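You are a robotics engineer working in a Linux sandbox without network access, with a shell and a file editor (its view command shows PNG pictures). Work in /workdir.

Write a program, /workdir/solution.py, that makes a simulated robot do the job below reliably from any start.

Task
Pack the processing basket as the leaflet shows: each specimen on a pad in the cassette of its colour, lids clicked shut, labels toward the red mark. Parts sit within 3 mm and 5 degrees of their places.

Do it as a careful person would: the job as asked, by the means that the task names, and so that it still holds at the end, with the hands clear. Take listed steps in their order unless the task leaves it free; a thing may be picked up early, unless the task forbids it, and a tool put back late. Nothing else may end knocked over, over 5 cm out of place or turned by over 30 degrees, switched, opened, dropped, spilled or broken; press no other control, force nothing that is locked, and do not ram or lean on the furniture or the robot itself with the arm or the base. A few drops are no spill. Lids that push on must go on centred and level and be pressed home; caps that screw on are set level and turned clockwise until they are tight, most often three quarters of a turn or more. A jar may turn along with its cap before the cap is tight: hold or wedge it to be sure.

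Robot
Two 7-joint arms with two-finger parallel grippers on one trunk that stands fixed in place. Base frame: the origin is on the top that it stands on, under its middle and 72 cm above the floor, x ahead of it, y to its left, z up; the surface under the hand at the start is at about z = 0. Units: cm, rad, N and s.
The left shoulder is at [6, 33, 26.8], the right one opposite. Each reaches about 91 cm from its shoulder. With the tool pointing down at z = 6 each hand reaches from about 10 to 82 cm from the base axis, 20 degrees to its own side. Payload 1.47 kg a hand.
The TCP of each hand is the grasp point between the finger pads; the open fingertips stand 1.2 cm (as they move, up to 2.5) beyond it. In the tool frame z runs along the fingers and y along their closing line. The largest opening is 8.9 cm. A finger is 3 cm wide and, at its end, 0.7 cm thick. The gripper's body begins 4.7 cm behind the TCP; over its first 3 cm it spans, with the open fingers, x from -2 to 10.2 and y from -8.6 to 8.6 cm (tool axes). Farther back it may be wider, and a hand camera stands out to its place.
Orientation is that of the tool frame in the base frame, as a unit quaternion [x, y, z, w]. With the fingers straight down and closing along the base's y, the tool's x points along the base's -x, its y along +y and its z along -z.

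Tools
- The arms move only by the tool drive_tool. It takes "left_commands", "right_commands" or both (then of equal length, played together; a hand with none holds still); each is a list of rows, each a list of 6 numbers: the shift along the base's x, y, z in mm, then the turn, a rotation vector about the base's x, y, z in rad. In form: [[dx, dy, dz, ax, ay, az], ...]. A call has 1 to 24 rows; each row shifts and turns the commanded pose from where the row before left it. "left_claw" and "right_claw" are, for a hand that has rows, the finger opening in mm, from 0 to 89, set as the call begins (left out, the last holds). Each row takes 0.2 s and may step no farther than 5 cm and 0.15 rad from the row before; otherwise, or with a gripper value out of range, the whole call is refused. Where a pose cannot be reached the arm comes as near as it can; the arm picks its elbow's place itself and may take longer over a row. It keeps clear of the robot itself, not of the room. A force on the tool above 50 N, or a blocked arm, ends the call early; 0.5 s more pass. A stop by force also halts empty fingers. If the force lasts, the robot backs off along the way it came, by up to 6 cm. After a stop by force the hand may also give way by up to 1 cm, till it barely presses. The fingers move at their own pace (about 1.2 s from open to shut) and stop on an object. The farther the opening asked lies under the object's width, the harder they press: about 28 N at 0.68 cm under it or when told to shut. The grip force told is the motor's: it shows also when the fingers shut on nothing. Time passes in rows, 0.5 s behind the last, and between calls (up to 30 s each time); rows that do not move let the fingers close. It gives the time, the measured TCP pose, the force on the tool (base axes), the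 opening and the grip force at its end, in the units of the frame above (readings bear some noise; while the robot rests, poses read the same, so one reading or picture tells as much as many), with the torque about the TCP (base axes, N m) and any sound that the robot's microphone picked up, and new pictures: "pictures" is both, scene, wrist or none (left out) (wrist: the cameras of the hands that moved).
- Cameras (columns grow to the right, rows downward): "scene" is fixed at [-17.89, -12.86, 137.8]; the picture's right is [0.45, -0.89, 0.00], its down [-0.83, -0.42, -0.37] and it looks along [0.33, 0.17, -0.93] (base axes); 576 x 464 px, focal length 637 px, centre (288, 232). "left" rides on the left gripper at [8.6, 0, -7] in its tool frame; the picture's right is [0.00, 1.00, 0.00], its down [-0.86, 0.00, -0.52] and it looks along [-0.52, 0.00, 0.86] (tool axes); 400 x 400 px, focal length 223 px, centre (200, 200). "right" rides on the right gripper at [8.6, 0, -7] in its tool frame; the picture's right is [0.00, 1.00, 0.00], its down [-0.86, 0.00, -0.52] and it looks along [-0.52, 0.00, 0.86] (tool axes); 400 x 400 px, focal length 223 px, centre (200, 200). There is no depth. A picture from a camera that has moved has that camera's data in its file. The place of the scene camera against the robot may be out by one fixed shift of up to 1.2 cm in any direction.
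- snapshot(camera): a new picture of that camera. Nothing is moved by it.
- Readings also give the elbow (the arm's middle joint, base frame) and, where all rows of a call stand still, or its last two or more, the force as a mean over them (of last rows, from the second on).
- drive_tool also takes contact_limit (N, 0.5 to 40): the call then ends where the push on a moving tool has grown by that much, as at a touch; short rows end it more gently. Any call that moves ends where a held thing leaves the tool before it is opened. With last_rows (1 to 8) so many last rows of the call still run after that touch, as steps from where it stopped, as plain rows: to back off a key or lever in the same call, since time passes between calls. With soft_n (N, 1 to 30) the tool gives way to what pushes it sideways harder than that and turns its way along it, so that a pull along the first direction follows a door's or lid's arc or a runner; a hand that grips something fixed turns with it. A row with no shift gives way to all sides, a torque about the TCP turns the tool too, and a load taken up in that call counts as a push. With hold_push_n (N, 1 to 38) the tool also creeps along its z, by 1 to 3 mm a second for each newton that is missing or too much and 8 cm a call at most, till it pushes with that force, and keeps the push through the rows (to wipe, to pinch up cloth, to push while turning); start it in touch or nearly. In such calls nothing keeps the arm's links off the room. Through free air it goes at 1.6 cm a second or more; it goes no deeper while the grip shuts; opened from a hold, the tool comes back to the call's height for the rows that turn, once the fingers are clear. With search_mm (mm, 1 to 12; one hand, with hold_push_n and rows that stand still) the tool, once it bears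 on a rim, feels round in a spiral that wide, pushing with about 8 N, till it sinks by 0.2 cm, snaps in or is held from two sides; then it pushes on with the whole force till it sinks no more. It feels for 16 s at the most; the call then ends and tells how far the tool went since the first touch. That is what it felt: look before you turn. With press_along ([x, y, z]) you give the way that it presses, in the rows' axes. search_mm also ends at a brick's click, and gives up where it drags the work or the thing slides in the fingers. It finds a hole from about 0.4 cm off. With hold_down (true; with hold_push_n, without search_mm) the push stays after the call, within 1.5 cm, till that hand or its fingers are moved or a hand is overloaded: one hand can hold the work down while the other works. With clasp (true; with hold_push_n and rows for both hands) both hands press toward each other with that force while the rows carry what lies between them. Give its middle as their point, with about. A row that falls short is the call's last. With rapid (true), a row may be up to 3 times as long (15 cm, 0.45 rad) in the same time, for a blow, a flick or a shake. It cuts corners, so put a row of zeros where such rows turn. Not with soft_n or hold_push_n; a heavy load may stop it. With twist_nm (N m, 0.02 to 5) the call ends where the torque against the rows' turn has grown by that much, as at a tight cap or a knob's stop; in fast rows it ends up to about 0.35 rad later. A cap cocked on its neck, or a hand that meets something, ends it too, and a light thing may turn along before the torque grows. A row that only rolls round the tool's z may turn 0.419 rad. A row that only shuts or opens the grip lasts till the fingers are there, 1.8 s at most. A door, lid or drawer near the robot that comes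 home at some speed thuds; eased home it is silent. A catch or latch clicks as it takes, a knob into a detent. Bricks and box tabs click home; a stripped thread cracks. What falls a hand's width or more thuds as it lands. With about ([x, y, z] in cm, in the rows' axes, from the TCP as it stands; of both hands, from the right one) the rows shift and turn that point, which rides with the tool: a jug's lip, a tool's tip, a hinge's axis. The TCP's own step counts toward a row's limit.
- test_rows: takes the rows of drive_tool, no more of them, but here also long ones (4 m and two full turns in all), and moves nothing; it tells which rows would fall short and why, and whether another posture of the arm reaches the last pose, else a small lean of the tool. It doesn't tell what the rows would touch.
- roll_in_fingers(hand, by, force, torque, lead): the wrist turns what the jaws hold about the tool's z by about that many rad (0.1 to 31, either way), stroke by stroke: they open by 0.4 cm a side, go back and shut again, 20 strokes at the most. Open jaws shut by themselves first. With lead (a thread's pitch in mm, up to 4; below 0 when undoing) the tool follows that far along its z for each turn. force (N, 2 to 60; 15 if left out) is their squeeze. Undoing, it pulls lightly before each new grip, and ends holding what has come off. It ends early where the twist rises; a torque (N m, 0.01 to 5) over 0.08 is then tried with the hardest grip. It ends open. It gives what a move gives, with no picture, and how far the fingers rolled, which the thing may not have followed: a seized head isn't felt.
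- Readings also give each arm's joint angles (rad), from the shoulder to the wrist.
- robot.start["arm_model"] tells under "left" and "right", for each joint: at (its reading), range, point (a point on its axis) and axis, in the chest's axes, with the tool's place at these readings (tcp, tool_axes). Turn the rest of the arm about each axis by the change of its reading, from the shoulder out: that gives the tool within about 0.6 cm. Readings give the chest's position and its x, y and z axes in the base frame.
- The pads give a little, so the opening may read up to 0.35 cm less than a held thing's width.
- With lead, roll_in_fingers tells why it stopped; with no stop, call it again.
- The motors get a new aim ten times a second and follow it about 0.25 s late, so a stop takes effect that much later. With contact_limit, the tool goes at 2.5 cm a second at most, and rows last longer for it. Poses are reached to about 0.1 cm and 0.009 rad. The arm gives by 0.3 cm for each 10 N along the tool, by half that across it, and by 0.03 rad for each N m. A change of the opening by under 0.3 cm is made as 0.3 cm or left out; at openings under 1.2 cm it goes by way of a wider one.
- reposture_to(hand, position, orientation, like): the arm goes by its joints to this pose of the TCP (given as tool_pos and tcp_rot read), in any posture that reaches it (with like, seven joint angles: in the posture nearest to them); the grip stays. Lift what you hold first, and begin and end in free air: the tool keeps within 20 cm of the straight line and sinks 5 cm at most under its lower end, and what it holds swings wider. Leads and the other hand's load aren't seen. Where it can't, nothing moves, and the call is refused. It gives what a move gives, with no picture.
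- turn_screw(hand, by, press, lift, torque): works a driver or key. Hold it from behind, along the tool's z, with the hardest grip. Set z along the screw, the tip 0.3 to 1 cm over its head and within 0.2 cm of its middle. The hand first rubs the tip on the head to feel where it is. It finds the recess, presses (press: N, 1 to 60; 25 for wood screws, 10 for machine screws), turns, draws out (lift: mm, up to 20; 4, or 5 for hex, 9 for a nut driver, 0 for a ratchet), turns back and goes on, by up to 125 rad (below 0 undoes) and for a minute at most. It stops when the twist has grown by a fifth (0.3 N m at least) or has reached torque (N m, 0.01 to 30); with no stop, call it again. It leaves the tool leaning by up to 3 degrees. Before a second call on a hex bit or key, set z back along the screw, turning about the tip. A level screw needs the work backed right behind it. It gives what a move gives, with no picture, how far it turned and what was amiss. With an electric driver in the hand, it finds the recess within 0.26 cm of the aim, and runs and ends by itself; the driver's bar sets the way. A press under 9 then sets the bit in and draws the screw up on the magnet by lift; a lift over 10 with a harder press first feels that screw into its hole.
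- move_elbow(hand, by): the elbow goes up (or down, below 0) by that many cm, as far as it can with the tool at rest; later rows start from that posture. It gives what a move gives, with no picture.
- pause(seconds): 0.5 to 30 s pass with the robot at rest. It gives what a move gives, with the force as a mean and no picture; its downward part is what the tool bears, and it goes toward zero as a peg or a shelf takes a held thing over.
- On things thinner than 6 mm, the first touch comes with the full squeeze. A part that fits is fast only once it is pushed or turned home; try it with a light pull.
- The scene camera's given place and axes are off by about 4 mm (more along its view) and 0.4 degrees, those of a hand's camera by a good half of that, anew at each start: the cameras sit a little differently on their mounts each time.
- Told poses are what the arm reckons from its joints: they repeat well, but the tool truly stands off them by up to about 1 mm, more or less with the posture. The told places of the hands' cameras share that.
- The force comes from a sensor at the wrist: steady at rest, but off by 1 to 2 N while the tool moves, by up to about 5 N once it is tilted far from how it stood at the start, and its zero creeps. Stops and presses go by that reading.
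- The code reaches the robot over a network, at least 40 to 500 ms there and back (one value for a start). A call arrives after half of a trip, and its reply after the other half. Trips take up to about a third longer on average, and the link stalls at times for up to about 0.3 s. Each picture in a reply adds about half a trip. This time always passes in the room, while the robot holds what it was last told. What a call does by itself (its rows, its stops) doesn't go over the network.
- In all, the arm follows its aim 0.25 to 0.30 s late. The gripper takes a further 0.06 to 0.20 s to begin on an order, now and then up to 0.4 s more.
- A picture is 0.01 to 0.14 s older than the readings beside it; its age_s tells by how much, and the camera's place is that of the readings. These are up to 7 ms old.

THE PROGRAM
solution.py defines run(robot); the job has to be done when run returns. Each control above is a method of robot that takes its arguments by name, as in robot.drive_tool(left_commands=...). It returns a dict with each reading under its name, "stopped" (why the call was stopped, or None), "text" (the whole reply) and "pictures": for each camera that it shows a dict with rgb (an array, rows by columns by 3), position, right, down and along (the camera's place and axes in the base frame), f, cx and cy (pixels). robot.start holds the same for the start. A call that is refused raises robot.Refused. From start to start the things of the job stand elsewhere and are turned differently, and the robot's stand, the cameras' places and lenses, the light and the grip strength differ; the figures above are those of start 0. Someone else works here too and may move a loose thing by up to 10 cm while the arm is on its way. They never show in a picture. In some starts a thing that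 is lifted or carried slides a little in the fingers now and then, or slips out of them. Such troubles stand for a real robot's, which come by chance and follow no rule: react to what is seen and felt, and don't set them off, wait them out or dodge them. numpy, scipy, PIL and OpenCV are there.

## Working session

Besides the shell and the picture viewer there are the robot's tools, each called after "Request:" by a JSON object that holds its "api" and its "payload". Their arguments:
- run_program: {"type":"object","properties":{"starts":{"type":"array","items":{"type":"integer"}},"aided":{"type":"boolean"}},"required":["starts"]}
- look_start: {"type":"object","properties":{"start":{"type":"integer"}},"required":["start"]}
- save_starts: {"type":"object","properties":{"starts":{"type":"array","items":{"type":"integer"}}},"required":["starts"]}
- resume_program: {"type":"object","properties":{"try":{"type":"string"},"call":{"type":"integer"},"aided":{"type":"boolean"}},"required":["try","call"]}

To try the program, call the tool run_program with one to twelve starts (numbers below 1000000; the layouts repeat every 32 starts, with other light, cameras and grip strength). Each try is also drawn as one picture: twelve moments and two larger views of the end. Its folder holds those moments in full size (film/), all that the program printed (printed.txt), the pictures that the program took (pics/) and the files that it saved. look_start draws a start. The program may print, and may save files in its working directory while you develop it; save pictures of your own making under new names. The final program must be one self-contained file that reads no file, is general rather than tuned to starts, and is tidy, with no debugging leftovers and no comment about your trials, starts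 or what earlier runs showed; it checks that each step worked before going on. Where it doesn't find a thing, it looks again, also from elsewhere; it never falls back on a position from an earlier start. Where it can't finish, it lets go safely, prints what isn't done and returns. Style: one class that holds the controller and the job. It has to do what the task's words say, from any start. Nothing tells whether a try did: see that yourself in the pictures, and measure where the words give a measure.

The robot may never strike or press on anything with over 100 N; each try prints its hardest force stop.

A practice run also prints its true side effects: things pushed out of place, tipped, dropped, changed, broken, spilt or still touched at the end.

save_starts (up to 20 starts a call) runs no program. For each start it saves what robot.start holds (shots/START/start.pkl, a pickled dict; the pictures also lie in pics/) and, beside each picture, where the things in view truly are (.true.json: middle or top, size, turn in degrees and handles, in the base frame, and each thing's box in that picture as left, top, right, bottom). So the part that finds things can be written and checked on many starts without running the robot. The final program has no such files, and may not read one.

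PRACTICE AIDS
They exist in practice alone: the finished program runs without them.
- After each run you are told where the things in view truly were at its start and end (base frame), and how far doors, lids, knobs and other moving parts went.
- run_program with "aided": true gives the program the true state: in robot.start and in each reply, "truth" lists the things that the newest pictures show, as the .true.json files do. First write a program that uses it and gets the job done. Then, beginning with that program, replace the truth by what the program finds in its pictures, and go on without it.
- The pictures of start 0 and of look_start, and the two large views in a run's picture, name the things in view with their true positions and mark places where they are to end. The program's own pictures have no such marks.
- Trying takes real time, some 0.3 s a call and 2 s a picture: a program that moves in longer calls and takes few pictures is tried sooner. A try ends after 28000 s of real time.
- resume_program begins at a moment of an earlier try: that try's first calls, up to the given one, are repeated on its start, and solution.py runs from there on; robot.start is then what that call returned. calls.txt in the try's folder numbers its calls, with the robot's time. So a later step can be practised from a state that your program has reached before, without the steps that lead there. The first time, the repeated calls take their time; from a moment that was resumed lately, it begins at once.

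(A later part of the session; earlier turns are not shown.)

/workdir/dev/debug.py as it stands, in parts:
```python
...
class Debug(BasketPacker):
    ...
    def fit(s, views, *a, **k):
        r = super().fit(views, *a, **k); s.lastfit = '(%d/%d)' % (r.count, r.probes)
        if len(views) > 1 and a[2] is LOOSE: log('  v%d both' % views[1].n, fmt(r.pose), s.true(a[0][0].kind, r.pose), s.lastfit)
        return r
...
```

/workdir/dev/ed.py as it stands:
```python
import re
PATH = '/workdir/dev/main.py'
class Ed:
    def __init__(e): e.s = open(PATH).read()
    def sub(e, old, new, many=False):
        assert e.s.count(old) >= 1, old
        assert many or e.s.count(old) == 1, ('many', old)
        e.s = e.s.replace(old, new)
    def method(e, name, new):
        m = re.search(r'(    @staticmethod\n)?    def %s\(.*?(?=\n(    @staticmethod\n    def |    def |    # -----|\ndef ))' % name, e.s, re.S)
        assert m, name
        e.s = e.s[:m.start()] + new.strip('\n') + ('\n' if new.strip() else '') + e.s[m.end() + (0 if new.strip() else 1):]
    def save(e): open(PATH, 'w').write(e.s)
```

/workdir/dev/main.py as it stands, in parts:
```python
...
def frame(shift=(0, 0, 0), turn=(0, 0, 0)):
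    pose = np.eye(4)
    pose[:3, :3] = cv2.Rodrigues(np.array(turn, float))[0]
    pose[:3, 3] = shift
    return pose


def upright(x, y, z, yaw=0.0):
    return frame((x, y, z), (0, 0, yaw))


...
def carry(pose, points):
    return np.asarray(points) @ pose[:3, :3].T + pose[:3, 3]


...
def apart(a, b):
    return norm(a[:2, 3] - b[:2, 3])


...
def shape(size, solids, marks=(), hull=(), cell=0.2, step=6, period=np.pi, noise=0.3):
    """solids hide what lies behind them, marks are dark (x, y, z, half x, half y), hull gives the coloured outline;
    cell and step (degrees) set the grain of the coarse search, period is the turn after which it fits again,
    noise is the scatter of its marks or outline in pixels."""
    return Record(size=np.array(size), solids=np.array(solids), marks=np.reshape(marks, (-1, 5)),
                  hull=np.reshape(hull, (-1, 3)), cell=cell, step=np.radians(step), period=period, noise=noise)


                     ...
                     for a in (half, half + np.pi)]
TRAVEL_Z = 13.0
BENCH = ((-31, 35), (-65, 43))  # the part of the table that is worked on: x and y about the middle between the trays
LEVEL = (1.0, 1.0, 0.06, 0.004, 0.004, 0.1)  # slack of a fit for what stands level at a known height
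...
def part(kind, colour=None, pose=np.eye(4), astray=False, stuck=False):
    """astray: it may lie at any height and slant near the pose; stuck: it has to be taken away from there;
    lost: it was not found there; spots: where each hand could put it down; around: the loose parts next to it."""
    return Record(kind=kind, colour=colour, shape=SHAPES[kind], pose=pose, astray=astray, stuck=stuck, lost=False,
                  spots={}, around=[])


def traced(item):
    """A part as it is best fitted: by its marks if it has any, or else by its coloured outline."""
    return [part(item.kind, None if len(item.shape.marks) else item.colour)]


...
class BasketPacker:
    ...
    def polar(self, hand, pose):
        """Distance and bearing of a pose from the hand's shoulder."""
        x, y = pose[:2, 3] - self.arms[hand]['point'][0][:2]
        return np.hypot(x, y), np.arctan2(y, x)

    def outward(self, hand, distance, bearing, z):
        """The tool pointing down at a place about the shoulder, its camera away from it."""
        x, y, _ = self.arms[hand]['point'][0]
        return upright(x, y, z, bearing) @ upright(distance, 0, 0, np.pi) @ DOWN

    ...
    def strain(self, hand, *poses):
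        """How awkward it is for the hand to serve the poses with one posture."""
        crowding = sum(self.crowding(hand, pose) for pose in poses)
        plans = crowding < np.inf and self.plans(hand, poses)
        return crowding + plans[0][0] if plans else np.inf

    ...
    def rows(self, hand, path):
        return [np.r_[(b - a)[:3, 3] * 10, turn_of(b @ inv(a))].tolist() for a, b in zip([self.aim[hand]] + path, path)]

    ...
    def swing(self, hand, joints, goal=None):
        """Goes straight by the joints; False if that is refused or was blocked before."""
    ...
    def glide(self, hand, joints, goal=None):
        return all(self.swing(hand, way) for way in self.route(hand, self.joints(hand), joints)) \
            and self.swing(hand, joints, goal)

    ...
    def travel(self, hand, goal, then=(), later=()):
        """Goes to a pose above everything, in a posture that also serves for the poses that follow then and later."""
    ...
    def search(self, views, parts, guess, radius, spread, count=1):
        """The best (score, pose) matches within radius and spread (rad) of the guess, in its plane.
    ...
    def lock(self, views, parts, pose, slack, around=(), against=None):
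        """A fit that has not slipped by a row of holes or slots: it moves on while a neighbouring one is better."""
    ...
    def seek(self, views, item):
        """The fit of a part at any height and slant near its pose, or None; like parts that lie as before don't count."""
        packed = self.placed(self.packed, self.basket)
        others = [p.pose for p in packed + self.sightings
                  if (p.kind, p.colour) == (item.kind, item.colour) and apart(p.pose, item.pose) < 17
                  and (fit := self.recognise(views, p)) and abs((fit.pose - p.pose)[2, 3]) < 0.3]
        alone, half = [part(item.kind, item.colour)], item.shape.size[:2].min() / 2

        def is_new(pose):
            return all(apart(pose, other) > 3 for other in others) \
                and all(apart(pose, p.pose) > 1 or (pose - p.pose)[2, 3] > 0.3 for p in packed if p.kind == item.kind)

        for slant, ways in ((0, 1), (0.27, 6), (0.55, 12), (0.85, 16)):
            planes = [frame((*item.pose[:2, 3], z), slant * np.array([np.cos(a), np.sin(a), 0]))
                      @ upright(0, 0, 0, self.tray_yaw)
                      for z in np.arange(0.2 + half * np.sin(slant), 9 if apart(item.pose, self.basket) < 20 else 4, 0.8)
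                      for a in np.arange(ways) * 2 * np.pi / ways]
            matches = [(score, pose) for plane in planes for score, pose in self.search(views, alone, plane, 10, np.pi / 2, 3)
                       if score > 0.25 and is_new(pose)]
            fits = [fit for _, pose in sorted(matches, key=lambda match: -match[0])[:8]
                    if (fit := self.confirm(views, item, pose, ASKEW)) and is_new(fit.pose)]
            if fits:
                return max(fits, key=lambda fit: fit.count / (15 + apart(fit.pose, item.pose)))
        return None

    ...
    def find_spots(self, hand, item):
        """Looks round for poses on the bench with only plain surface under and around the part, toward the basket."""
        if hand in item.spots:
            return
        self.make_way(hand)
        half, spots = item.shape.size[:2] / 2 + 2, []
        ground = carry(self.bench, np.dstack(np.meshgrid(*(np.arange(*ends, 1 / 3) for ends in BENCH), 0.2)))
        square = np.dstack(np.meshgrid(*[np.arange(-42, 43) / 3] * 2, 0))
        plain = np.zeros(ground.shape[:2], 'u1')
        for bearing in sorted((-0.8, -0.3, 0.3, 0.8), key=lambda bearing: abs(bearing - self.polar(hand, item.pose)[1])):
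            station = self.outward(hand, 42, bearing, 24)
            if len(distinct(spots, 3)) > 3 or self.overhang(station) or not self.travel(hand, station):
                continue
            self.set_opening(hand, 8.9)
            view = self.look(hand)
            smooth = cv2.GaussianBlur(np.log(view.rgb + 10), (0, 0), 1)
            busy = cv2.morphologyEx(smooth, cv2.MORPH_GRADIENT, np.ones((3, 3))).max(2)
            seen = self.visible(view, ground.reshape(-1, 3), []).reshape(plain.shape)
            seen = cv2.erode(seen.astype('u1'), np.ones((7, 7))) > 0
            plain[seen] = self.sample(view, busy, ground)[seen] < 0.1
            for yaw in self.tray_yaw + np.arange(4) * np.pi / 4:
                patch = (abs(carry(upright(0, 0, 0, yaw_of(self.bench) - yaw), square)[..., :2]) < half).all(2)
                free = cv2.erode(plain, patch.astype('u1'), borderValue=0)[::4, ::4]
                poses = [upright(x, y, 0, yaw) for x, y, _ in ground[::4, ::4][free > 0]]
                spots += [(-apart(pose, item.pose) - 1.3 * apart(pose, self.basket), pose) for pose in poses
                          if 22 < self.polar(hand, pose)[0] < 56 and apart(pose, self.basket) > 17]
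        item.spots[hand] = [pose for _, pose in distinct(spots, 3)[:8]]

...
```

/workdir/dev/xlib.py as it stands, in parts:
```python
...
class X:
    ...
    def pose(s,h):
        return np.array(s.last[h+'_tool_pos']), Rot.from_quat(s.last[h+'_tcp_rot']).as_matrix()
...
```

```bash
cd /workdir/dev; sed -n '865p;1293p' main.py; cat lint.py; awk 'length>120' main.py | wc -l; awk 'length>120 {print FNR": "length}' main.py | tr '\n' ' '
```

```text
            matches = [(score, pose) for plane in planes for score, pose in self.search(views, alone, plane, 10, np.pi / 2, 3)
            return sorted((top @ upright(-3, side * 12, 0) for side in (1, -1)), key=lambda pose: self.strain(item.hand, pose))
import ast, builtins, sys, re
src = open(sys.argv[1] if len(sys.argv) > 1 else '/workdir/dev/main.py').read()
tree = ast.parse(src)
top = set(dir(builtins))
for n in tree.body:
    if isinstance(n, (ast.FunctionDef, ast.ClassDef)): top.add(n.name)
    elif isinstance(n, (ast.Import, ast.ImportFrom)): top |= {(a.asname or a.name) for a in n.names}
    elif isinstance(n, ast.Assign): top |= {t.id for t in n.targets}
funcs = [n for n in tree.body if isinstance(n, ast.FunctionDef)] + [m for n in tree.body if isinstance(n, ast.ClassDef) for m in n.body if isinstance(m, ast.FunctionDef)]
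for f in funcs:
    st = {n.id for n in ast.walk(f) if isinstance(n, ast.Name) and isinstance(n.ctx, ast.Store)} | {n.arg for n in ast.walk(f) if isinstance(n, ast.arg)} | {n.name for n in ast.walk(f) if isinstance(n, (ast.FunctionDef, ast.ExceptHandler))}
    ld = {n.id for n in ast.walk(f) if isinstance(n, ast.Name) and isinstance(n.ctx, ast.Load)}
    if ld - st - top: print('undefined', f.name, ld - st - top)
    if st - ld - {'_', 'self', f.name, None}: print('unused', f.name, st - ld - {'_', 'self', f.name, None})
    if len(re.findall(r'\b%s\b' % f.name, src)) < 2: print('never called', f.name)
meths = {f.name for f in funcs} | set(re.findall(r'self\.(\w+)\s*=', src))
print('unknown attrs', set(re.findall(r'self\.(\w+)', src)) - meths)
print('unused top', [n for n in top - set(dir(builtins)) if len(re.findall(r'\b%s\b' % n, src)) < 2])
print('long lines', [i + 1 for i, l in enumerate(src.split('\n')) if len(l) > 125], 'lines', src.count('\n'))
15
88: 124 350: 123 418: 122 459: 121 503: 121 572: 121 827: 121 849: 122 863: 121 865: 126 1009: 124 1159: 121 1232: 124 1293: 127 1304: 122 
```

```bash
cd /workdir/dev; awk 'length>120 {print FNR": "$0}' main.py
```

```text
88:     crossings = (boxes.reshape(-1, 1, 3, 2) - carry(inv(pose), points)[..., None]) / (rays @ pose[:3, :3] + 1e-9)[..., None]
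350:         """How near the tool comes to the robot's body, the table and the walls; its camera is best on the robot's side."""
418:         return not path or 'fall short' not in self.robot.test_rows(**{hand + '_commands': self.rows(hand, path)})['text']
459:             if not (self.glide(hand, ends[0]) and all(self.swing(hand, joints) for joints in np.linspace(*ends, 4)[1:])):
503:             self.travel(hand, min((self.outward(hand, 26, side * bearing, 30) for bearing in np.arange(0.5, -0.6, -0.1)),
572:                 ink = sum(np.clip((hx - abs(x - mx)) / cell + 0.5, 0, 1) * np.clip((hy - abs(y - my)) / cell + 0.5, 0, 1)
827:             fit = max((self.lock(views, traced(item), pose, slack, around) for pose in poses), key=lambda fit: fit.count)
849:         """The fit of a part at any height and slant near its pose, or None; like parts that lie as before don't count."""
863:                       for z in np.arange(0.2 + half * np.sin(slant), 9 if apart(item.pose, self.basket) < 20 else 4, 0.8)
865:             matches = [(score, pose) for plane in planes for score, pose in self.search(views, alone, plane, 10, np.pi / 2, 3)
1009:         for crosswise, flip, side, lean in product((0, 1), (1, -1), (0, 1, -1), (0, -0.2, 0.2, -0.35, 0.4, -0.6, 0.6, 0.8)):
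1159:         for bearing in sorted((-0.8, -0.3, 0.3, 0.8), key=lambda bearing: abs(bearing - self.polar(hand, item.pose)[1])):
1232:             return [meeting @ frame((0, side * y, 0), (side * quarters * np.pi / 2, 0, 0)) @ hold for y, quarters in stages]
1293:             return sorted((top @ upright(-3, side * 12, 0) for side in (1, -1)), key=lambda pose: self.strain(item.hand, pose))
1304:                 if any(self.travel(hand, pose, [at_height(low, pose[2, 3]), low]) for pose in self.viewpoints(item, low)):
```

```bash
cd /workdir/dev; cat > e30.py <<'EOF'
from ed import Ed
e=Ed()
e.sub('''    crossings = (boxes.reshape(-1, 1, 3, 2) - carry(inv(pose), points)[..., None]) / (rays @ pose[:3, :3] + 1e-9)[..., None]
''','''    points, rays = carry(inv(pose), points), rays @ pose[:3, :3] + 1e-9
    crossings = (boxes.reshape(-1, 1, 3, 2) - points[..., None]) / rays[..., None]
''')
e.sub('''"""How near the tool comes to the robot's body, the table and the walls; its camera is best on the robot's side."""''',
'''"""How near the tool comes to the robot, the table and the walls; its camera is best on the robot's side."""''')
e.sub('''        return not path or 'fall short' not in self.robot.test_rows(**{hand + '_commands': self.rows(hand, path)})['text']
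''','''        rows = self.rows(hand, path)
        return not rows or 'fall short' not in self.robot.test_rows(**{hand + '_commands': rows})['text']
''')
e.sub('''            if not (self.glide(hand, ends[0]) and all(self.swing(hand, joints) for joints in np.linspace(*ends, 4)[1:])):
''','''            if not (self.glide(hand, ends[0]) and all(self.swing(hand, way) for way in np.linspace(*ends, 4)[1:])):
''')
e.sub('''            self.travel(hand, min((self.outward(hand, 26, side * bearing, 30) for bearing in np.arange(0.5, -0.6, -0.1)),
                                  key=self.overhang))
''','''            poses = [self.outward(hand, 26, side * bearing, 30) for bearing in np.arange(0.5, -0.6, -0.1)]
            self.travel(hand, min(poses, key=self.overhang))
''')
e.sub('''                ink = sum(np.clip((hx - abs(x - mx)) / cell + 0.5, 0, 1) * np.clip((hy - abs(y - my)) / cell + 0.5, 0, 1)
                          for mx, my, _, hx, hy in p.shape.marks)
''','''                ink = sum(np.clip((hx - abs(x - mx)) / cell + 0.5, 0, 1)
                          * np.clip((hy - abs(y - my)) / cell + 0.5, 0, 1) for mx, my, _, hx, hy in p.shape.marks)
''')
e.sub('''            fit = max((self.lock(views, traced(item), pose, slack, around) for pose in poses), key=lambda fit: fit.count)
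''','''            fits = [self.lock(views, traced(item), guess, slack, around) for guess in poses]
            fit = max(fits, key=lambda fit: fit.count)
''')
e.sub('''"""The fit of a part at any height and slant near its pose, or None; like parts that lie as before don't count."""''',
'''"""The fit of a part at any height and slant near its pose, or None; like parts lying as before don't count."""''')
e.sub('''        alone, half = [part(item.kind, item.colour)], item.shape.size[:2].min() / 2
''','''        alone, half = [part(item.kind, item.colour)], item.shape.size[:2].min() / 2
        highest = 9 if apart(item.pose, self.basket) < 20 else 4
''')
e.sub('''9 if apart(item.pose, self.basket) < 20 else 4, 0.8)''','''highest, 0.8)''')
e.sub('''            matches = [(score, pose) for plane in planes for score, pose in self.search(views, alone, plane, 10, np.pi / 2, 3)
                       if score > 0.25 and is_new(pose)]
''','''            matches = [match for plane in planes for match in self.search(views, alone, plane, 10, np.pi / 2, 3)
                       if match[0] > 0.25 and is_new(match[1])]
''')
e.sub('''product((0, 1), (1, -1), (0, 1, -1), (0, -0.2, 0.2, -0.35, 0.4, -0.6, 0.6, 0.8)):''','''product((0, 1), (1, -1), (0, 1, -1), LEANS):''')
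e.sub('''TRAVEL_Z = 13.0
''','''LEANS = (0, -0.2, 0.2, -0.35, 0.4, -0.6, 0.6, 0.8)
TRAVEL_Z = 13.0
''')
e.sub('''        plain = np.zeros(ground.shape[:2], 'u1')
        for bearing in sorted((-0.8, -0.3, 0.3, 0.8), key=lambda bearing: abs(bearing - self.polar(hand, item.pose)[1])):
''','''        plain, toward = np.zeros(ground.shape[:2], 'u1'), self.polar(hand, item.pose)[1]
        for bearing in sorted((-0.8, -0.3, 0.3, 0.8), key=lambda bearing: abs(bearing - toward)):
''')
e.sub('''            return [meeting @ frame((0, side * y, 0), (side * quarters * np.pi / 2, 0, 0)) @ hold for y, quarters in stages]
''','''            return [meeting @ frame((0, side * y, 0), (side * quarters * np.pi / 2, 0, 0)) @ hold
                    for y, quarters in stages]
''')
e.sub('''            return sorted((top @ upright(-3, side * 12, 0) for side in (1, -1)), key=lambda pose: self.strain(item.hand, pose))
''','''            return sorted((top @ upright(-3, y, 0) for y in (12, -12)), key=lambda pose: self.strain(item.hand, pose))
''')
e.save()
EOF
python3 e30.py; awk 'length>120 {print FNR": "$0}' main.py; python3 lint.py; cp main.py main_v12.py
sed -i "s/        if len(views) > 1 and a\[2\] is LOOSE/        if len(views) > 1 and a[2] is LOOSE and len(a) > 3/" debug.py; cd ..; cat dev/main.py dev/debug.py > solution.py; python3 dev/replay.py 033_start133 0 0 1; du -sh runs; df -h . | tail -1
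```

```text
1310:                 if any(self.travel(hand, pose, [at_height(low, pose[2, 3]), low]) for pose in self.viewpoints(item, low)):
never called __init__
unknown attrs set()
unused top []
long lines [] lines 1518
033_start133 {'left': np.float64(0.0), 'right': np.float64(0.25003357231616974)}

5.2G	runs
/dev/vda        252G  6.7G   75G   9% /
```

Request:
{"api": "run_program", "payload": {"starts": [129,147,148,149,151,152,154,155,156,157,158,159], "aided": true}}

```text
start 129: the program ran to its end; ended at 2064 s after 1354 calls; force stops 3, the hardest at 50 N; side effects: none; picture: runs/034_start129/film.png
truly, at the start (base frame, cm): processing basket middle [23.9, 2.1, 3.9], turned -30.0 degrees; upper tier middle [43.6, 28.7, 1.7], turned -84.0 degrees; large cassette middle [31.6, 42.0, 1.3], turned -84.0 degrees; biopsy pad middle [26.7, -15.4, 1.3], turned -84.0 degrees; inked specimen middle [36.3, -30.5, 1.3], turned -84.0 degrees; large cassette middle [23.6, 21.5, 1.3], turned -84.0 degrees; biopsy pad middle [27.6, -23.4, 1.3], turned -84.0 degrees; inked specimen middle [34.5, -14.6, 1.3], turned -84.0 degrees; large cassette middle [21.5, 40.3, 1.3], turned -84.0 degrees; biopsy pad middle [28.5, -31.3, 1.3], turned -84.0 degrees; inked specimen middle [37.2, -38.4, 1.3], turned -84.0 degrees; large cassette middle [22.5, 30.9, 1.3], turned -84.0 degrees; biopsy pad middle [29.4, -39.3, 1.3], turned -84.0 degrees; inked specimen middle [35.4, -22.5, 1.3], turned -84.0 degrees; basket cover middle [33.4, 27.6, 1.8], turned -84.0 degrees; cassette lid middle [42.7, -13.6, 1.4], turned -84.0 degrees
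truly, at the end (base frame, cm): processing basket middle [23.9, 2.1, 3.9], turned -30.0 degrees; upper tier middle [23.9, 2.1, 5.2], turned 149.0 degrees; basket cover middle [23.9, 2.1, 7.9], turned 149.0 degrees; cassette tray middle [32.8, 32.0, 0.5], turned -84.0 degrees; specimen tray middle [36.3, -26.4, 0.6], turned -84.0 degrees; towel middle [27.3, -71.2, 0.1], its own corners [[5.2, -57.8, 0.1], [8.3, -87.7, 0.2], [48.5, -84.1, 0.1], [45.4, -54.1, 0.1]], 100% lying open
The basket is packed.
['8:lid left the fingers', '14:specimen left the fingers', '16:lid left the fingers', '17:lid left the fingers']
worst true: [('12:pad', [0.02, 0.22, 0.03, -1.0, 0.0]), ('8:lid', [0.06, 0.14, 0.1, 0.0, 0.0])]
calls 1352 refused 2 views 279 real 4177

start 147: the program ran to its end; ended at 1047 s after 639 calls; force stops 0; side effects: none; picture: runs/034_start147/film.png
truly, at the start (base frame, cm): processing basket middle [28.9, -5.7, 3.9], turned 20.0 degrees; upper tier middle [46.1, 19.1, 1.7], turned -92.0 degrees; large cassette middle [36.4, 34.1, 1.3], turned -92.0 degrees; biopsy pad middle [22.6, -21.6, 1.3], turned -91.0 degrees; inked specimen middle [30.2, -37.7, 1.3], turned -91.0 degrees; large cassette middle [25.2, 15.0, 1.3], turned -92.0 degrees; biopsy pad middle [22.5, -29.6, 1.3], turned -91.0 degrees; inked specimen middle [30.4, -21.7, 1.3], turned -91.0 degrees; large cassette middle [26.0, 34.0, 1.3], turned -92.0 degrees; biopsy pad middle [22.4, -37.6, 1.3], turned -91.0 degrees; inked specimen middle [30.1, -45.7, 1.3], turned -91.0 degrees; large cassette middle [25.6, 24.5, 1.3], turned -92.0 degrees; biopsy pad middle [22.3, -45.6, 1.3], turned -91.0 degrees; inked specimen middle [30.3, -29.7, 1.3], turned -91.0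 degrees; basket cover middle [35.8, 19.6, 1.8], turned -92.0 degrees; cassette lid middle [38.7, -21.8, 1.4], turned -91.0 degrees
truly, at the end (base frame, cm): processing basket middle [28.9, -5.7, 3.9], turned 20.0 degrees; upper tier middle [29.0, -5.7, 5.2], turned -161.0 degrees; basket cover middle [29.0, -5.7, 7.9], turned -161.0 degrees; specimen tray middle [30.7, -33.7, 0.6], turned -91.0 degrees; cassette tray middle [35.9, 24.1, 0.5], turned -92.0 degrees
The basket is packed.
['12:pad left the fingers']
worst true: [('8:lid', [0.1, 0.06, 0.1, 0.0, 0.0]), ('9:tier', [0.09, -0.03, -0.1, 0.0, 0.0])]
calls 639 refused 0 views 117 real 2266

start 148: the program ran to its end; ended at 442 s after 271 calls; force stops 0; side effects: none; picture: runs/034_start148/film.png
truly, at the start (base frame, cm): processing basket middle [31.5, 5.2, 3.9], turned -143.0 degrees; upper tier middle [46.0, 30.2, 1.7], turned -90.0 degrees; large cassette middle [35.7, 44.7, 1.3], turned -90.0 degrees; biopsy pad middle [24.4, -15.8, 1.3], turned -90.0 degrees; inked specimen middle [32.1, -31.8, 1.3], turned -90.0 degrees; large cassette middle [25.3, 25.3, 1.3], turned -90.0 degrees; biopsy pad middle [24.4, -23.8, 1.3], turned -90.0 degrees; inked specimen middle [32.2, -15.8, 1.3], turned -90.0 degrees; large cassette middle [25.4, 44.3, 1.3], turned -90.0 degrees; biopsy pad middle [24.3, -31.8, 1.3], turned -90.0 degrees; inked specimen middle [32.1, -39.8, 1.3], turned -90.0 degrees; large cassette middle [26.3, 33.6, 1.3], turned 1.0 degrees; biopsy pad middle [24.3, -39.8, 1.3], turned -90.0 degrees; inked specimen middle [32.2, -23.8, 1.3], turned -90.0 degrees; basket cover middle [35.7, 30.2, 1.8], turned -90.0 degrees; cassette lid middle [40.5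, -15.9, 1.4], turned -90.0 degrees
truly, at the end (base frame, cm): processing basket middle [31.5, 5.2, 3.9], turned -143.0 degrees; upper tier middle [46.0, 30.2, 1.7], turned -90.0 degrees; large cassette middle [34.7, 7.7, 2.7], turned -143.0 degrees; biopsy pad middle [33.7, 6.3, 3.3], turned -143.0 degrees; inked specimen middle [32.1, -31.8, 1.3], turned -90.0 degrees; large cassette middle [28.3, 2.7, 2.7], turned -143.0 degrees; biopsy pad middle [24.4, -23.8, 1.3], turned -90.0 degrees; inked specimen middle [32.2, -15.8, 1.3], turned -90.0 degrees; large cassette middle [25.4, 44.3, 1.3], turned -90.0 degrees; biopsy pad middle [24.3, -31.8, 1.3], turned -90.0 degrees; inked specimen middle [32.1, -39.8, 1.3], turned -90.0 degrees; large cassette middle [26.3, 33.6, 1.3], turned 1.0 degrees; biopsy pad middle [24.3, -39.8, 1.3], turned -90.0 degrees; inked specimen middle [32.2, -23.8, 1.3], turned -90.0 degrees; basket cover middle [35.7, 30.2, 1.8], turned -90.0 degrees; cassette lid middle [40.5, -15.9, 1.4], turned -90.0 degrees
Stopped, as the pad does not sit in its place. Not packed: teal pad, teal pad, yellow specimen, green specimen, lid, lid, tier, blue cassette, orange cassette, teal pad, teal pad, blue specimen, orange specimen, lid, lid, cover
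['3:pad left the fingers', '3:pad does not sit']
worst true: [('2:cassette', [-0.04, 0.07, 0.05, 0.0, 0.0]), ('1:cassette', [-0.04, -0.01, 0.05, 0.0, 0.0])]
calls 271 refused 0 views 58 real 959

start 149: the program ran to its end; ended at 935 s after 628 calls; force stops 0; side effects: none; picture: runs/034_start149/film.png
truly, at the start (base frame, cm): processing basket middle [32.1, -8.1, 3.9], turned -23.0 degrees; upper tier middle [48.8, 16.0, 1.7], turned -99.0 degrees; large cassette middle [39.8, 27.7, 1.3], turned -97.0 degrees; biopsy pad middle [21.1, -28.6, 1.3], turned -97.0 degrees; inked specimen middle [26.9, -45.5, 1.3], turned -97.0 degrees; large cassette middle [27.2, 9.6, 1.3], turned -97.0 degrees; biopsy pad middle [20.2, -36.6, 1.3], turned -97.0 degrees; inked specimen middle [28.9, -29.6, 1.3], turned -97.0 degrees; large cassette middle [29.5, 28.5, 1.3], turned -97.0 degrees; biopsy pad middle [19.2, -44.5, 1.3], turned -97.0 degrees; inked specimen middle [26.0, -53.4, 1.3], turned -97.0 degrees; large cassette middle [28.3, 19.0, 1.3], turned -97.0 degrees; biopsy pad middle [18.2, -52.4, 1.3], turned -97.0 degrees; inked specimen middle [27.9, -37.5, 1.3], turned -97.0 degrees; basket cover middle [38.1, 13.3, 1.8], turned -97.0 degrees; cassette lid middle [37.1, -30.6, 1.4], turned -97.0 degrees
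truly, at the end (base frame, cm): processing basket middle [32.1, -8.1, 3.9], turned -23.0 degrees; upper tier middle [32.2, -8.1, 5.2], turned 157.0 degrees; basket cover middle [32.1, -8.2, 7.9], turned 157.0 degrees; specimen tray middle [27.9, -41.5, 0.6], turned -97.0 degrees; cassette tray middle [38.5, 17.8, 0.5], turned -97.0 degrees
The basket is packed.
worst true: [('16:lid', [0.11, 0.05, 0.2, 0.0, 0.0]), ('17:lid', [0.06, 0.03, 0.2, 0.0, 0.0])]
calls 628 refused 0 views 115 real 2049

start 151: the program ran to its end; ended at 1265 s after 800 calls; force stops 0; side effects: none; picture: runs/034_start151/film.png
truly, at the start (base frame, cm): processing basket middle [31.0, 4.9, 3.9], turned 87.0 degrees; upper tier middle [48.7, 27.7, 1.7], turned -97.0 degrees; large cassette middle [45.8, 43.1, 1.3], turned -4.0 degrees; biopsy pad middle [21.6, -11.6, 1.3], turned -94.0 degrees; inked specimen middle [28.2, -28.2, 1.3], turned -94.0 degrees; large cassette middle [27.5, 25.2, 1.3], turned -97.0 degrees; biopsy pad middle [21.0, -19.6, 1.3], turned -94.0 degrees; inked specimen middle [29.4, -12.2, 1.3], turned -94.0 degrees; large cassette middle [29.8, 44.0, 1.3], turned -97.0 degrees; biopsy pad middle [20.4, -27.6, 1.3], turned -94.0 degrees; inked specimen middle [27.6, -36.1, 1.3], turned -94.0 degrees; large cassette middle [28.7, 34.6, 1.3], turned -97.0 degrees; biopsy pad middle [19.8, -35.5, 1.3], turned -94.0 degrees; inked specimen middle [28.8, -20.2, 1.3], turned -94.0 degrees; basket cover middle [38.5, 28.9, 1.8], turned -97.0 degrees; cassette lid middle [37.6, -12.8, 1.4], turned -94.0 degrees
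truly, at the end (base frame, cm): processing basket middle [30.9, 4.8, 3.9], turned 87.0 degrees; upper tier middle [31.0, 4.9, 5.2], turned -93.0 degrees; basket cover middle [31.0, 4.9, 7.9], turned -93.0 degrees; cassette tray middle [38.9, 33.4, 0.5], turned -97.0 degrees; specimen tray middle [29.0, -24.2, 0.6], turned -94.0 degrees; towel middle [10.0, -65.9, 0.1], its own corners [[-8.5, -47.8, 0.1], [-12.3, -77.6, 0.2], [27.6, -83.3, 0.1], [31.4, -53.4, 0.1]], 100% lying open
The basket is packed.
['1:cassette left the fingers', '13:pad left the fingers']
worst true: [('15:specimen', [0.17, -0.03, 0.08, 0.0, 0.0]), ('7:lid', [0.16, 0.04, 0.1, 0.0, 0.0])]
calls 798 refused 2 views 148 real 2686

start 152: the program ran to its end; ended at 1046 s after 661 calls; force stops 0; side effects: none; picture: runs/034_start152/film.png
truly, at the start (base frame, cm): processing basket middle [24.2, -2.7, 3.9], turned 14.0 degrees; upper tier middle [47.8, 20.4, 1.7], turned -96.0 degrees; large cassette middle [45.1, 37.1, 1.3], turned -94.0 degrees; biopsy pad middle [21.2, -18.4, 1.3], turned -97.0 degrees; inked specimen middle [26.9, -35.3, 1.3], turned -97.0 degrees; large cassette middle [26.7, 17.7, 1.3], turned -96.0 degrees; biopsy pad middle [20.2, -26.3, 1.3], turned -97.0 degrees; inked specimen middle [28.9, -19.4, 1.3], turned -97.0 degrees; biopsy pad middle [19.1, -34.3, 1.3], turned -97.0 degrees; inked specimen middle [25.8, -43.2, 1.3], turned -97.0 degrees; large cassette middle [27.7, 27.1, 1.3], turned -96.0 degrees; biopsy pad middle [18.1, -42.2, 1.3], turned -97.0 degrees; inked specimen middle [27.9, -27.3, 1.3], turned -97.0 degrees; basket cover middle [37.6, 21.5, 1.8], turned -96.0 degrees; cassette lid middle [37.1, -20.5, 1.4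], turned -97.0 degrees; cassette lid middle [36.1, -28.4, 1.4], turned -97.0 degrees
truly, at the end (base frame, cm): processing basket middle [24.2, -2.7, 3.9], turned 14.0 degrees; upper tier middle [24.2, -2.7, 5.2], turned 15.0 degrees; basket cover middle [24.2, -2.6, 7.9], turned 15.0 degrees; specimen tray middle [27.9, -31.4, 0.6], turned -97.0 degrees; cassette tray middle [38.0, 26.0, 0.5], turned -96.0 degrees
The basket is packed.
worst true: [('12:pad', [0.0, -0.14, 0.03, 0.0, 0.0]), ('9:tier', [-0.02, -0.1, -0.1, 1.0, 0.0])]
calls 658 refused 3 views 119 real 2276

start 154: the program ran to its end; ended at 1118 s after 632 calls; force stops 0; side effects: none; picture: runs/034_start154/film.png
truly, at the start (base frame, cm): processing basket middle [32.3, 5.3, 3.9], turned -175.0 degrees; upper tier middle [43.1, 28.2, 1.7], turned -83.0 degrees; large cassette middle [31.0, 41.3, 1.3], turned -83.0 degrees; biopsy pad middle [26.9, -15.2, 1.3], turned -81.0 degrees; inked specimen middle [37.1, -29.8, 1.3], turned -81.0 degrees; large cassette middle [23.2, 20.7, 1.3], turned -83.0 degrees; biopsy pad middle [28.1, -23.1, 1.3], turned -81.0 degrees; inked specimen middle [34.6, -14.0, 1.3], turned -81.0 degrees; large cassette middle [20.8, 39.6, 1.3], turned -83.0 degrees; biopsy pad middle [29.4, -31.0, 1.3], turned -81.0 degrees; inked specimen middle [38.3, -37.7, 1.3], turned -81.0 degrees; large cassette middle [22.0, 30.1, 1.3], turned -83.0 degrees; biopsy pad middle [30.6, -38.9, 1.3], turned -81.0 degrees; inked specimen middle [35.8, -21.9, 1.3], turned -81.0 degrees; basket cover middle [32.9, 27.0, 1.8], turned -83.0 degrees; cassette lid middle [42.8, -12.7, 1.4], turned -81.0 degrees
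truly, at the end (base frame, cm): processing basket middle [32.3, 5.3, 3.9], turned -175.0 degrees; upper tier middle [32.3, 5.3, 5.2], turned -175.0 degrees; basket cover middle [32.3, 5.4, 7.9], turned -175.0 degrees; cassette tray middle [32.2, 31.4, 0.5], turned -83.0 degrees; specimen tray middle [36.9, -25.7, 0.6], turned -81.0 degrees; towel middle [28.2, -71.9, 0.1], its own corners [[5.9, -58.7, 0.1], [9.4, -88.7, 0.2], [49.5, -84.5, 0.1], [46.0, -54.6, 0.1]], 100% lying open
The basket is packed.
['9:tier left the fingers']
worst true: [('17:lid', [-0.04, -0.1, 0.2, 0.0, 0.0]), ('9:tier', [-0.01, -0.1, -0.1, 0.0, 0.0])]
calls 631 refused 1 views 119 real 2369

start 155: the program ran to its end; ended at 1059 s after 618 calls; force stops 0; side effects: none; picture: runs/034_start155/film.png
truly, at the start (base frame, cm): processing basket middle [31.8, 6.2, 3.9], turned -162.0 degrees; upper tier middle [42.7, 28.4, 1.7], turned -87.0 degrees; large cassette middle [31.5, 42.3, 1.3], turned -87.0 degrees; biopsy pad middle [23.3, -14.3, 1.3], turned -87.0 degrees; inked specimen middle [32.0, -29.8, 1.3], turned -87.0 degrees; large cassette middle [22.4, 22.2, 1.3], turned -87.0 degrees; biopsy pad middle [23.8, -22.2, 1.3], turned -87.0 degrees; inked specimen middle [31.1, -13.8, 1.3], turned -87.0 degrees; large cassette middle [21.3, 41.2, 1.3], turned -87.0 degrees; biopsy pad middle [24.2, -30.2, 1.3], turned -87.0 degrees; inked specimen middle [32.5, -37.8, 1.3], turned -87.0 degrees; large cassette middle [23.0, 33.1, 1.3], turned -164.0 degrees; biopsy pad middle [24.7, -38.2, 1.3], turned -87.0 degrees; inked specimen middle [31.6, -21.8, 1.3], turned -87.0 degrees; basket cover middle [32.5, 27.8, 1.8], turned -87.0 degrees; cassette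 lid middle [39.4, -13.3, 1.4], turned -87.0 degrees
truly, at the end (base frame, cm): processing basket middle [31.8, 6.2, 3.9], turned -162.0 degrees; upper tier middle [31.9, 6.2, 5.2], turned -162.0 degrees; basket cover middle [31.9, 6.2, 7.9], turned -162.0 degrees; cassette tray middle [32.1, 32.3, 0.5], turned -87.0 degrees; specimen tray middle [32.3, -25.7, 0.6], turned -87.0 degrees; towel middle [21.1, -70.5, 0.1], its own corners [[-0.2, -55.9, 0.1], [1.2, -86.0, 0.2], [41.5, -84.5, 0.1], [40.0, -54.4, 0.1]], 100% lying open
The basket is packed.
worst true: [('5:specimen', [-0.14, 0.2, -0.02, 0.0, 0.0]), ('2:cassette', [-0.05, 0.16, 0.05, 0.0, 0.0])]
calls 618 refused 0 views 112 real 2263

start 156: the program ran to its end; ended at 951 s after 646 calls; force stops 0; side effects: none; picture: runs/034_start156/film.png
truly, at the start (base frame, cm): processing basket middle [24.5, -0.8, 3.9], turned -91.0 degrees; upper tier middle [43.8, 26.0, 1.7], turned -90.0 degrees; large cassette middle [33.3, 40.4, 1.3], turned -90.0 degrees; biopsy pad middle [21.7, -16.9, 1.3], turned -91.0 degrees; inked specimen middle [29.2, -33.0, 1.3], turned -91.0 degrees; large cassette middle [23.1, 20.9, 1.3], turned -90.0 degrees; biopsy pad middle [21.6, -24.9, 1.3], turned -91.0 degrees; inked specimen middle [29.5, -17.0, 1.3], turned -91.0 degrees; large cassette middle [23.0, 39.9, 1.3], turned -90.0 degrees; biopsy pad middle [21.4, -32.9, 1.3], turned -91.0 degrees; inked specimen middle [29.1, -41.0, 1.3], turned -91.0 degrees; large cassette middle [23.0, 30.4, 1.3], turned -90.0 degrees; biopsy pad middle [21.3, -40.9, 1.3], turned -91.0 degrees; inked specimen middle [29.4, -25.0, 1.3], turned -91.0 degrees; basket cover middle [33.5, 25.9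, 1.8], turned -90.0 degrees; cassette lid middle [37.8, -17.2, 1.4], turned -91.0 degrees
truly, at the end (base frame, cm): processing basket middle [24.5, -0.8, 3.9], turned -91.0 degrees; upper tier middle [24.6, -0.8, 5.2], turned -91.0 degrees; basket cover middle [24.5, -0.8, 7.9], turned 89.0 degrees; cassette tray middle [33.3, 30.4, 0.5], turned -90.0 degrees; specimen tray middle [29.8, -29.0, 0.6], turned -91.0 degrees; towel middle [15.1, -72.3, 0.1], its own corners [[-5.1, -56.1, 0.1], [-5.8, -86.2, 0.2], [34.4, -87.8, 0.1], [35.2, -57.7, 0.1]], 100% lying open
The basket is packed.
worst true: [('12:pad', [0.18, 0.18, 0.03, 0.0, 0.0]), ('11:cassette', [0.2, 0.08, 0.05, 0.0, 0.0])]
calls 646 refused 0 views 112 real 2135

start 157: the program ran to its end; ended at 905 s after 637 calls; force stops 0; side effects: none; picture: runs/034_start157/film.png
truly, at the start (base frame, cm): processing basket middle [23.7, 2.2, 3.9], turned 113.0 degrees; upper tier middle [44.7, 26.8, 1.7], turned -87.0 degrees; large cassette middle [33.4, 40.7, 1.3], turned -87.0 degrees; biopsy pad middle [25.8, -15.3, 1.3], turned -86.0 degrees; inked specimen middle [34.7, -30.8, 1.3], turned -86.0 degrees; large cassette middle [24.3, 20.6, 1.3], turned -87.0 degrees; biopsy pad middle [26.3, -23.3, 1.3], turned -86.0 degrees; inked specimen middle [33.6, -14.8, 1.3], turned -86.0 degrees; large cassette middle [23.2, 39.5, 1.3], turned -87.0 degrees; biopsy pad middle [26.9, -31.3, 1.3], turned -86.0 degrees; inked specimen middle [35.2, -38.8, 1.3], turned -86.0 degrees; large cassette middle [23.8, 28.7, 1.3], turned 128.0 degrees; biopsy pad middle [27.4, -39.3, 1.3], turned -86.0 degrees; inked specimen middle [34.1, -22.8, 1.3], turned -86.0 degrees; basket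 cover middle [34.4, 26.2, 1.8], turned -87.0 degrees; cassette lid middle [41.9, -14.3, 1.4], turned -86.0 degrees
truly, at the end (base frame, cm): processing basket middle [23.7, 2.2, 3.9], turned 113.0 degrees; upper tier middle [23.8, 2.3, 5.2], turned -67.0 degrees; basket cover middle [23.8, 2.3, 7.9], turned -68.0 degrees; cassette tray middle [34.0, 30.7, 0.5], turned -87.0 degrees; specimen tray middle [34.9, -26.7, 0.6], turned -86.0 degrees; towel middle [23.9, -71.1, 0.1], its own corners [[2.4, -56.7, 0.1], [4.2, -86.7, 0.2], [44.4, -84.9, 0.1], [42.7, -54.8, 0.1]], 100% lying open
The basket is packed.
['7:lid left the fingers', '12:pad left the fingers']
worst true: [('16:lid', [0.03, -0.01, 0.2, -1.0, 0.0]), ('14:specimen', [0.08, -0.14, 0.08, -0.0, 0.0])]
calls 637 refused 0 views 123 real 2027

start 158: the program ran to its end; ended at 945 s after 654 calls; force stops 0; side effects: none; picture: runs/034_start158/film.png
truly, at the start (base frame, cm): processing basket middle [25.4, 7.3, 3.9], turned -115.0 degrees; upper tier middle [44.8, 30.6, 1.7], turned -92.0 degrees; large cassette middle [34.9, 45.5, 1.3], turned -92.0 degrees; biopsy pad middle [23.2, -10.2, 1.3], turned -91.0 degrees; inked specimen middle [30.7, -26.4, 1.3], turned -91.0 degrees; large cassette middle [23.9, 26.4, 1.3], turned -92.0 degrees; biopsy pad middle [23.0, -18.2, 1.3], turned -91.0 degrees; inked specimen middle [31.0, -10.4, 1.3], turned -91.0 degrees; large cassette middle [24.6, 45.3, 1.3], turned -92.0 degrees; biopsy pad middle [22.9, -26.2, 1.3], turned -91.0 degrees; inked specimen middle [30.5, -34.4, 1.3], turned -91.0 degrees; large cassette middle [24.3, 35.9, 1.3], turned -92.0 degrees; biopsy pad middle [22.7, -34.2, 1.3], turned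 -91.0 degrees; inked specimen middle [30.8, -18.4, 1.3], turned -91.0 degrees; basket cover middle [34.5, 31.0, 1.8], turned -92.0 degrees; cassette lid middle [39.3, -10.6, 1.4], turned -91.0 degrees
truly, at the end (base frame, cm): processing basket middle [25.4, 7.3, 3.9], turned -115.0 degrees; upper tier middle [25.4, 7.3, 5.2], turned -115.0 degrees; biopsy pad middle [23.0, -18.2, 1.3], turned -91.0 degrees; large cassette middle [27.1, 11.0, 5.2], turned -116.0 degrees; inked specimen middle [30.5, -34.4, 1.3], turned -91.0 degrees; large cassette middle [23.6, 3.6, 5.2], turned -115.0 degrees; biopsy pad middle [27.1, 9.8, 5.7], turned 64.0 degrees; inked specimen middle [30.8, -18.4, 1.3], turned -91.0 degrees; basket cover middle [34.5, 31.0, 1.8], turned -92.0 degrees; cassette lid middle [39.0, -26.6, 1.4], turned -91.0 degrees; cassette lid middle [38.8, -34.6, 1.4], turned -91.0 degrees; cassette tray middle [34.5, 35.5, 0.5], turned -92.0 degrees; specimen tray middle [31.2, -22.4, 0.6], turned -91.0 degrees; towel middle [16.4, -65.6, 0.1], its own corners [[-3.7, -49.4, 0.1], [-4.6, -79.5, 0.2], [35.7, -81.2, 0.1], [36.5, -51.1, 0.1]], 100% lying open
Stopped, as the pad does not sit in its place. Not packed: teal pad, teal pad, blue specimen, orange specimen, lid, lid, cover
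['3:pad left the fingers', '8:lid left the fingers', '9:tier left the fingers', '12:pad left the fingers', '12:pad does not sit']
worst true: [('10:cassette', [-0.06, 0.16, 0.05, 0.0, 0.0]), ('5:specimen', [-0.13, -0.09, -0.02, -0.0, 0.0])]
calls 654 refused 0 views 127 real 2159

start 159: the program ran to its end; ended at 1078 s after 612 calls; force stops 0; side effects: none; picture: runs/034_start159/film.png
truly, at the start (base frame, cm): processing basket middle [31.0, -4.5, 3.9], turned 122.0 degrees; upper tier middle [47.7, 19.7, 1.7], turned -98.0 degrees; large cassette middle [39.4, 35.5, 1.3], turned -98.0 degrees; biopsy pad middle [21.8, -20.8, 1.3], turned -97.0 degrees; inked specimen middle [27.7, -37.6, 1.3], turned -97.0 degrees; large cassette middle [26.5, 17.5, 1.3], turned -98.0 degrees; biopsy pad middle [20.9, -28.8, 1.3], turned -97.0 degrees; inked specimen middle [29.6, -21.7, 1.3], turned -97.0 degrees; large cassette middle [29.1, 36.4, 1.3], turned -98.0 degrees; biopsy pad middle [20.0, -36.7, 1.3], turned -97.0 degrees; inked specimen middle [26.8, -45.6, 1.3], turned -97.0 degrees; large cassette middle [27.8, 27.0, 1.3], turned -98.0 degrees; biopsy pad middle [19.1, -44.7, 1.3], turned -97.0 degrees; inked specimen middle [28.7, -29.7, 1.3], turned -97.0 degrees; basket cover middle [37.5, 21.1, 1.8], turned -98.0 degrees; cassette lid middle [37.8, -22.7, 1.4], turned -97.0 degrees
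truly, at the end (base frame, cm): processing basket middle [31.1, -4.5, 3.9], turned 122.0 degrees; upper tier middle [31.1, -4.5, 5.2], turned -58.0 degrees; basket cover middle [31.1, -4.5, 7.9], turned -58.0 degrees; specimen tray middle [28.7, -33.7, 0.6], turned -97.0 degrees; cassette tray middle [38.0, 25.5, 0.5], turned -98.0 degrees
The basket is packed.
worst true: [('15:specimen', [-0.26, 0.02, 0.08, 0.0, 0.0]), ('14:specimen', [-0.08, -0.16, 0.08, 0.0, 0.0])]
calls 612 refused 0 views 112 real 2295
```

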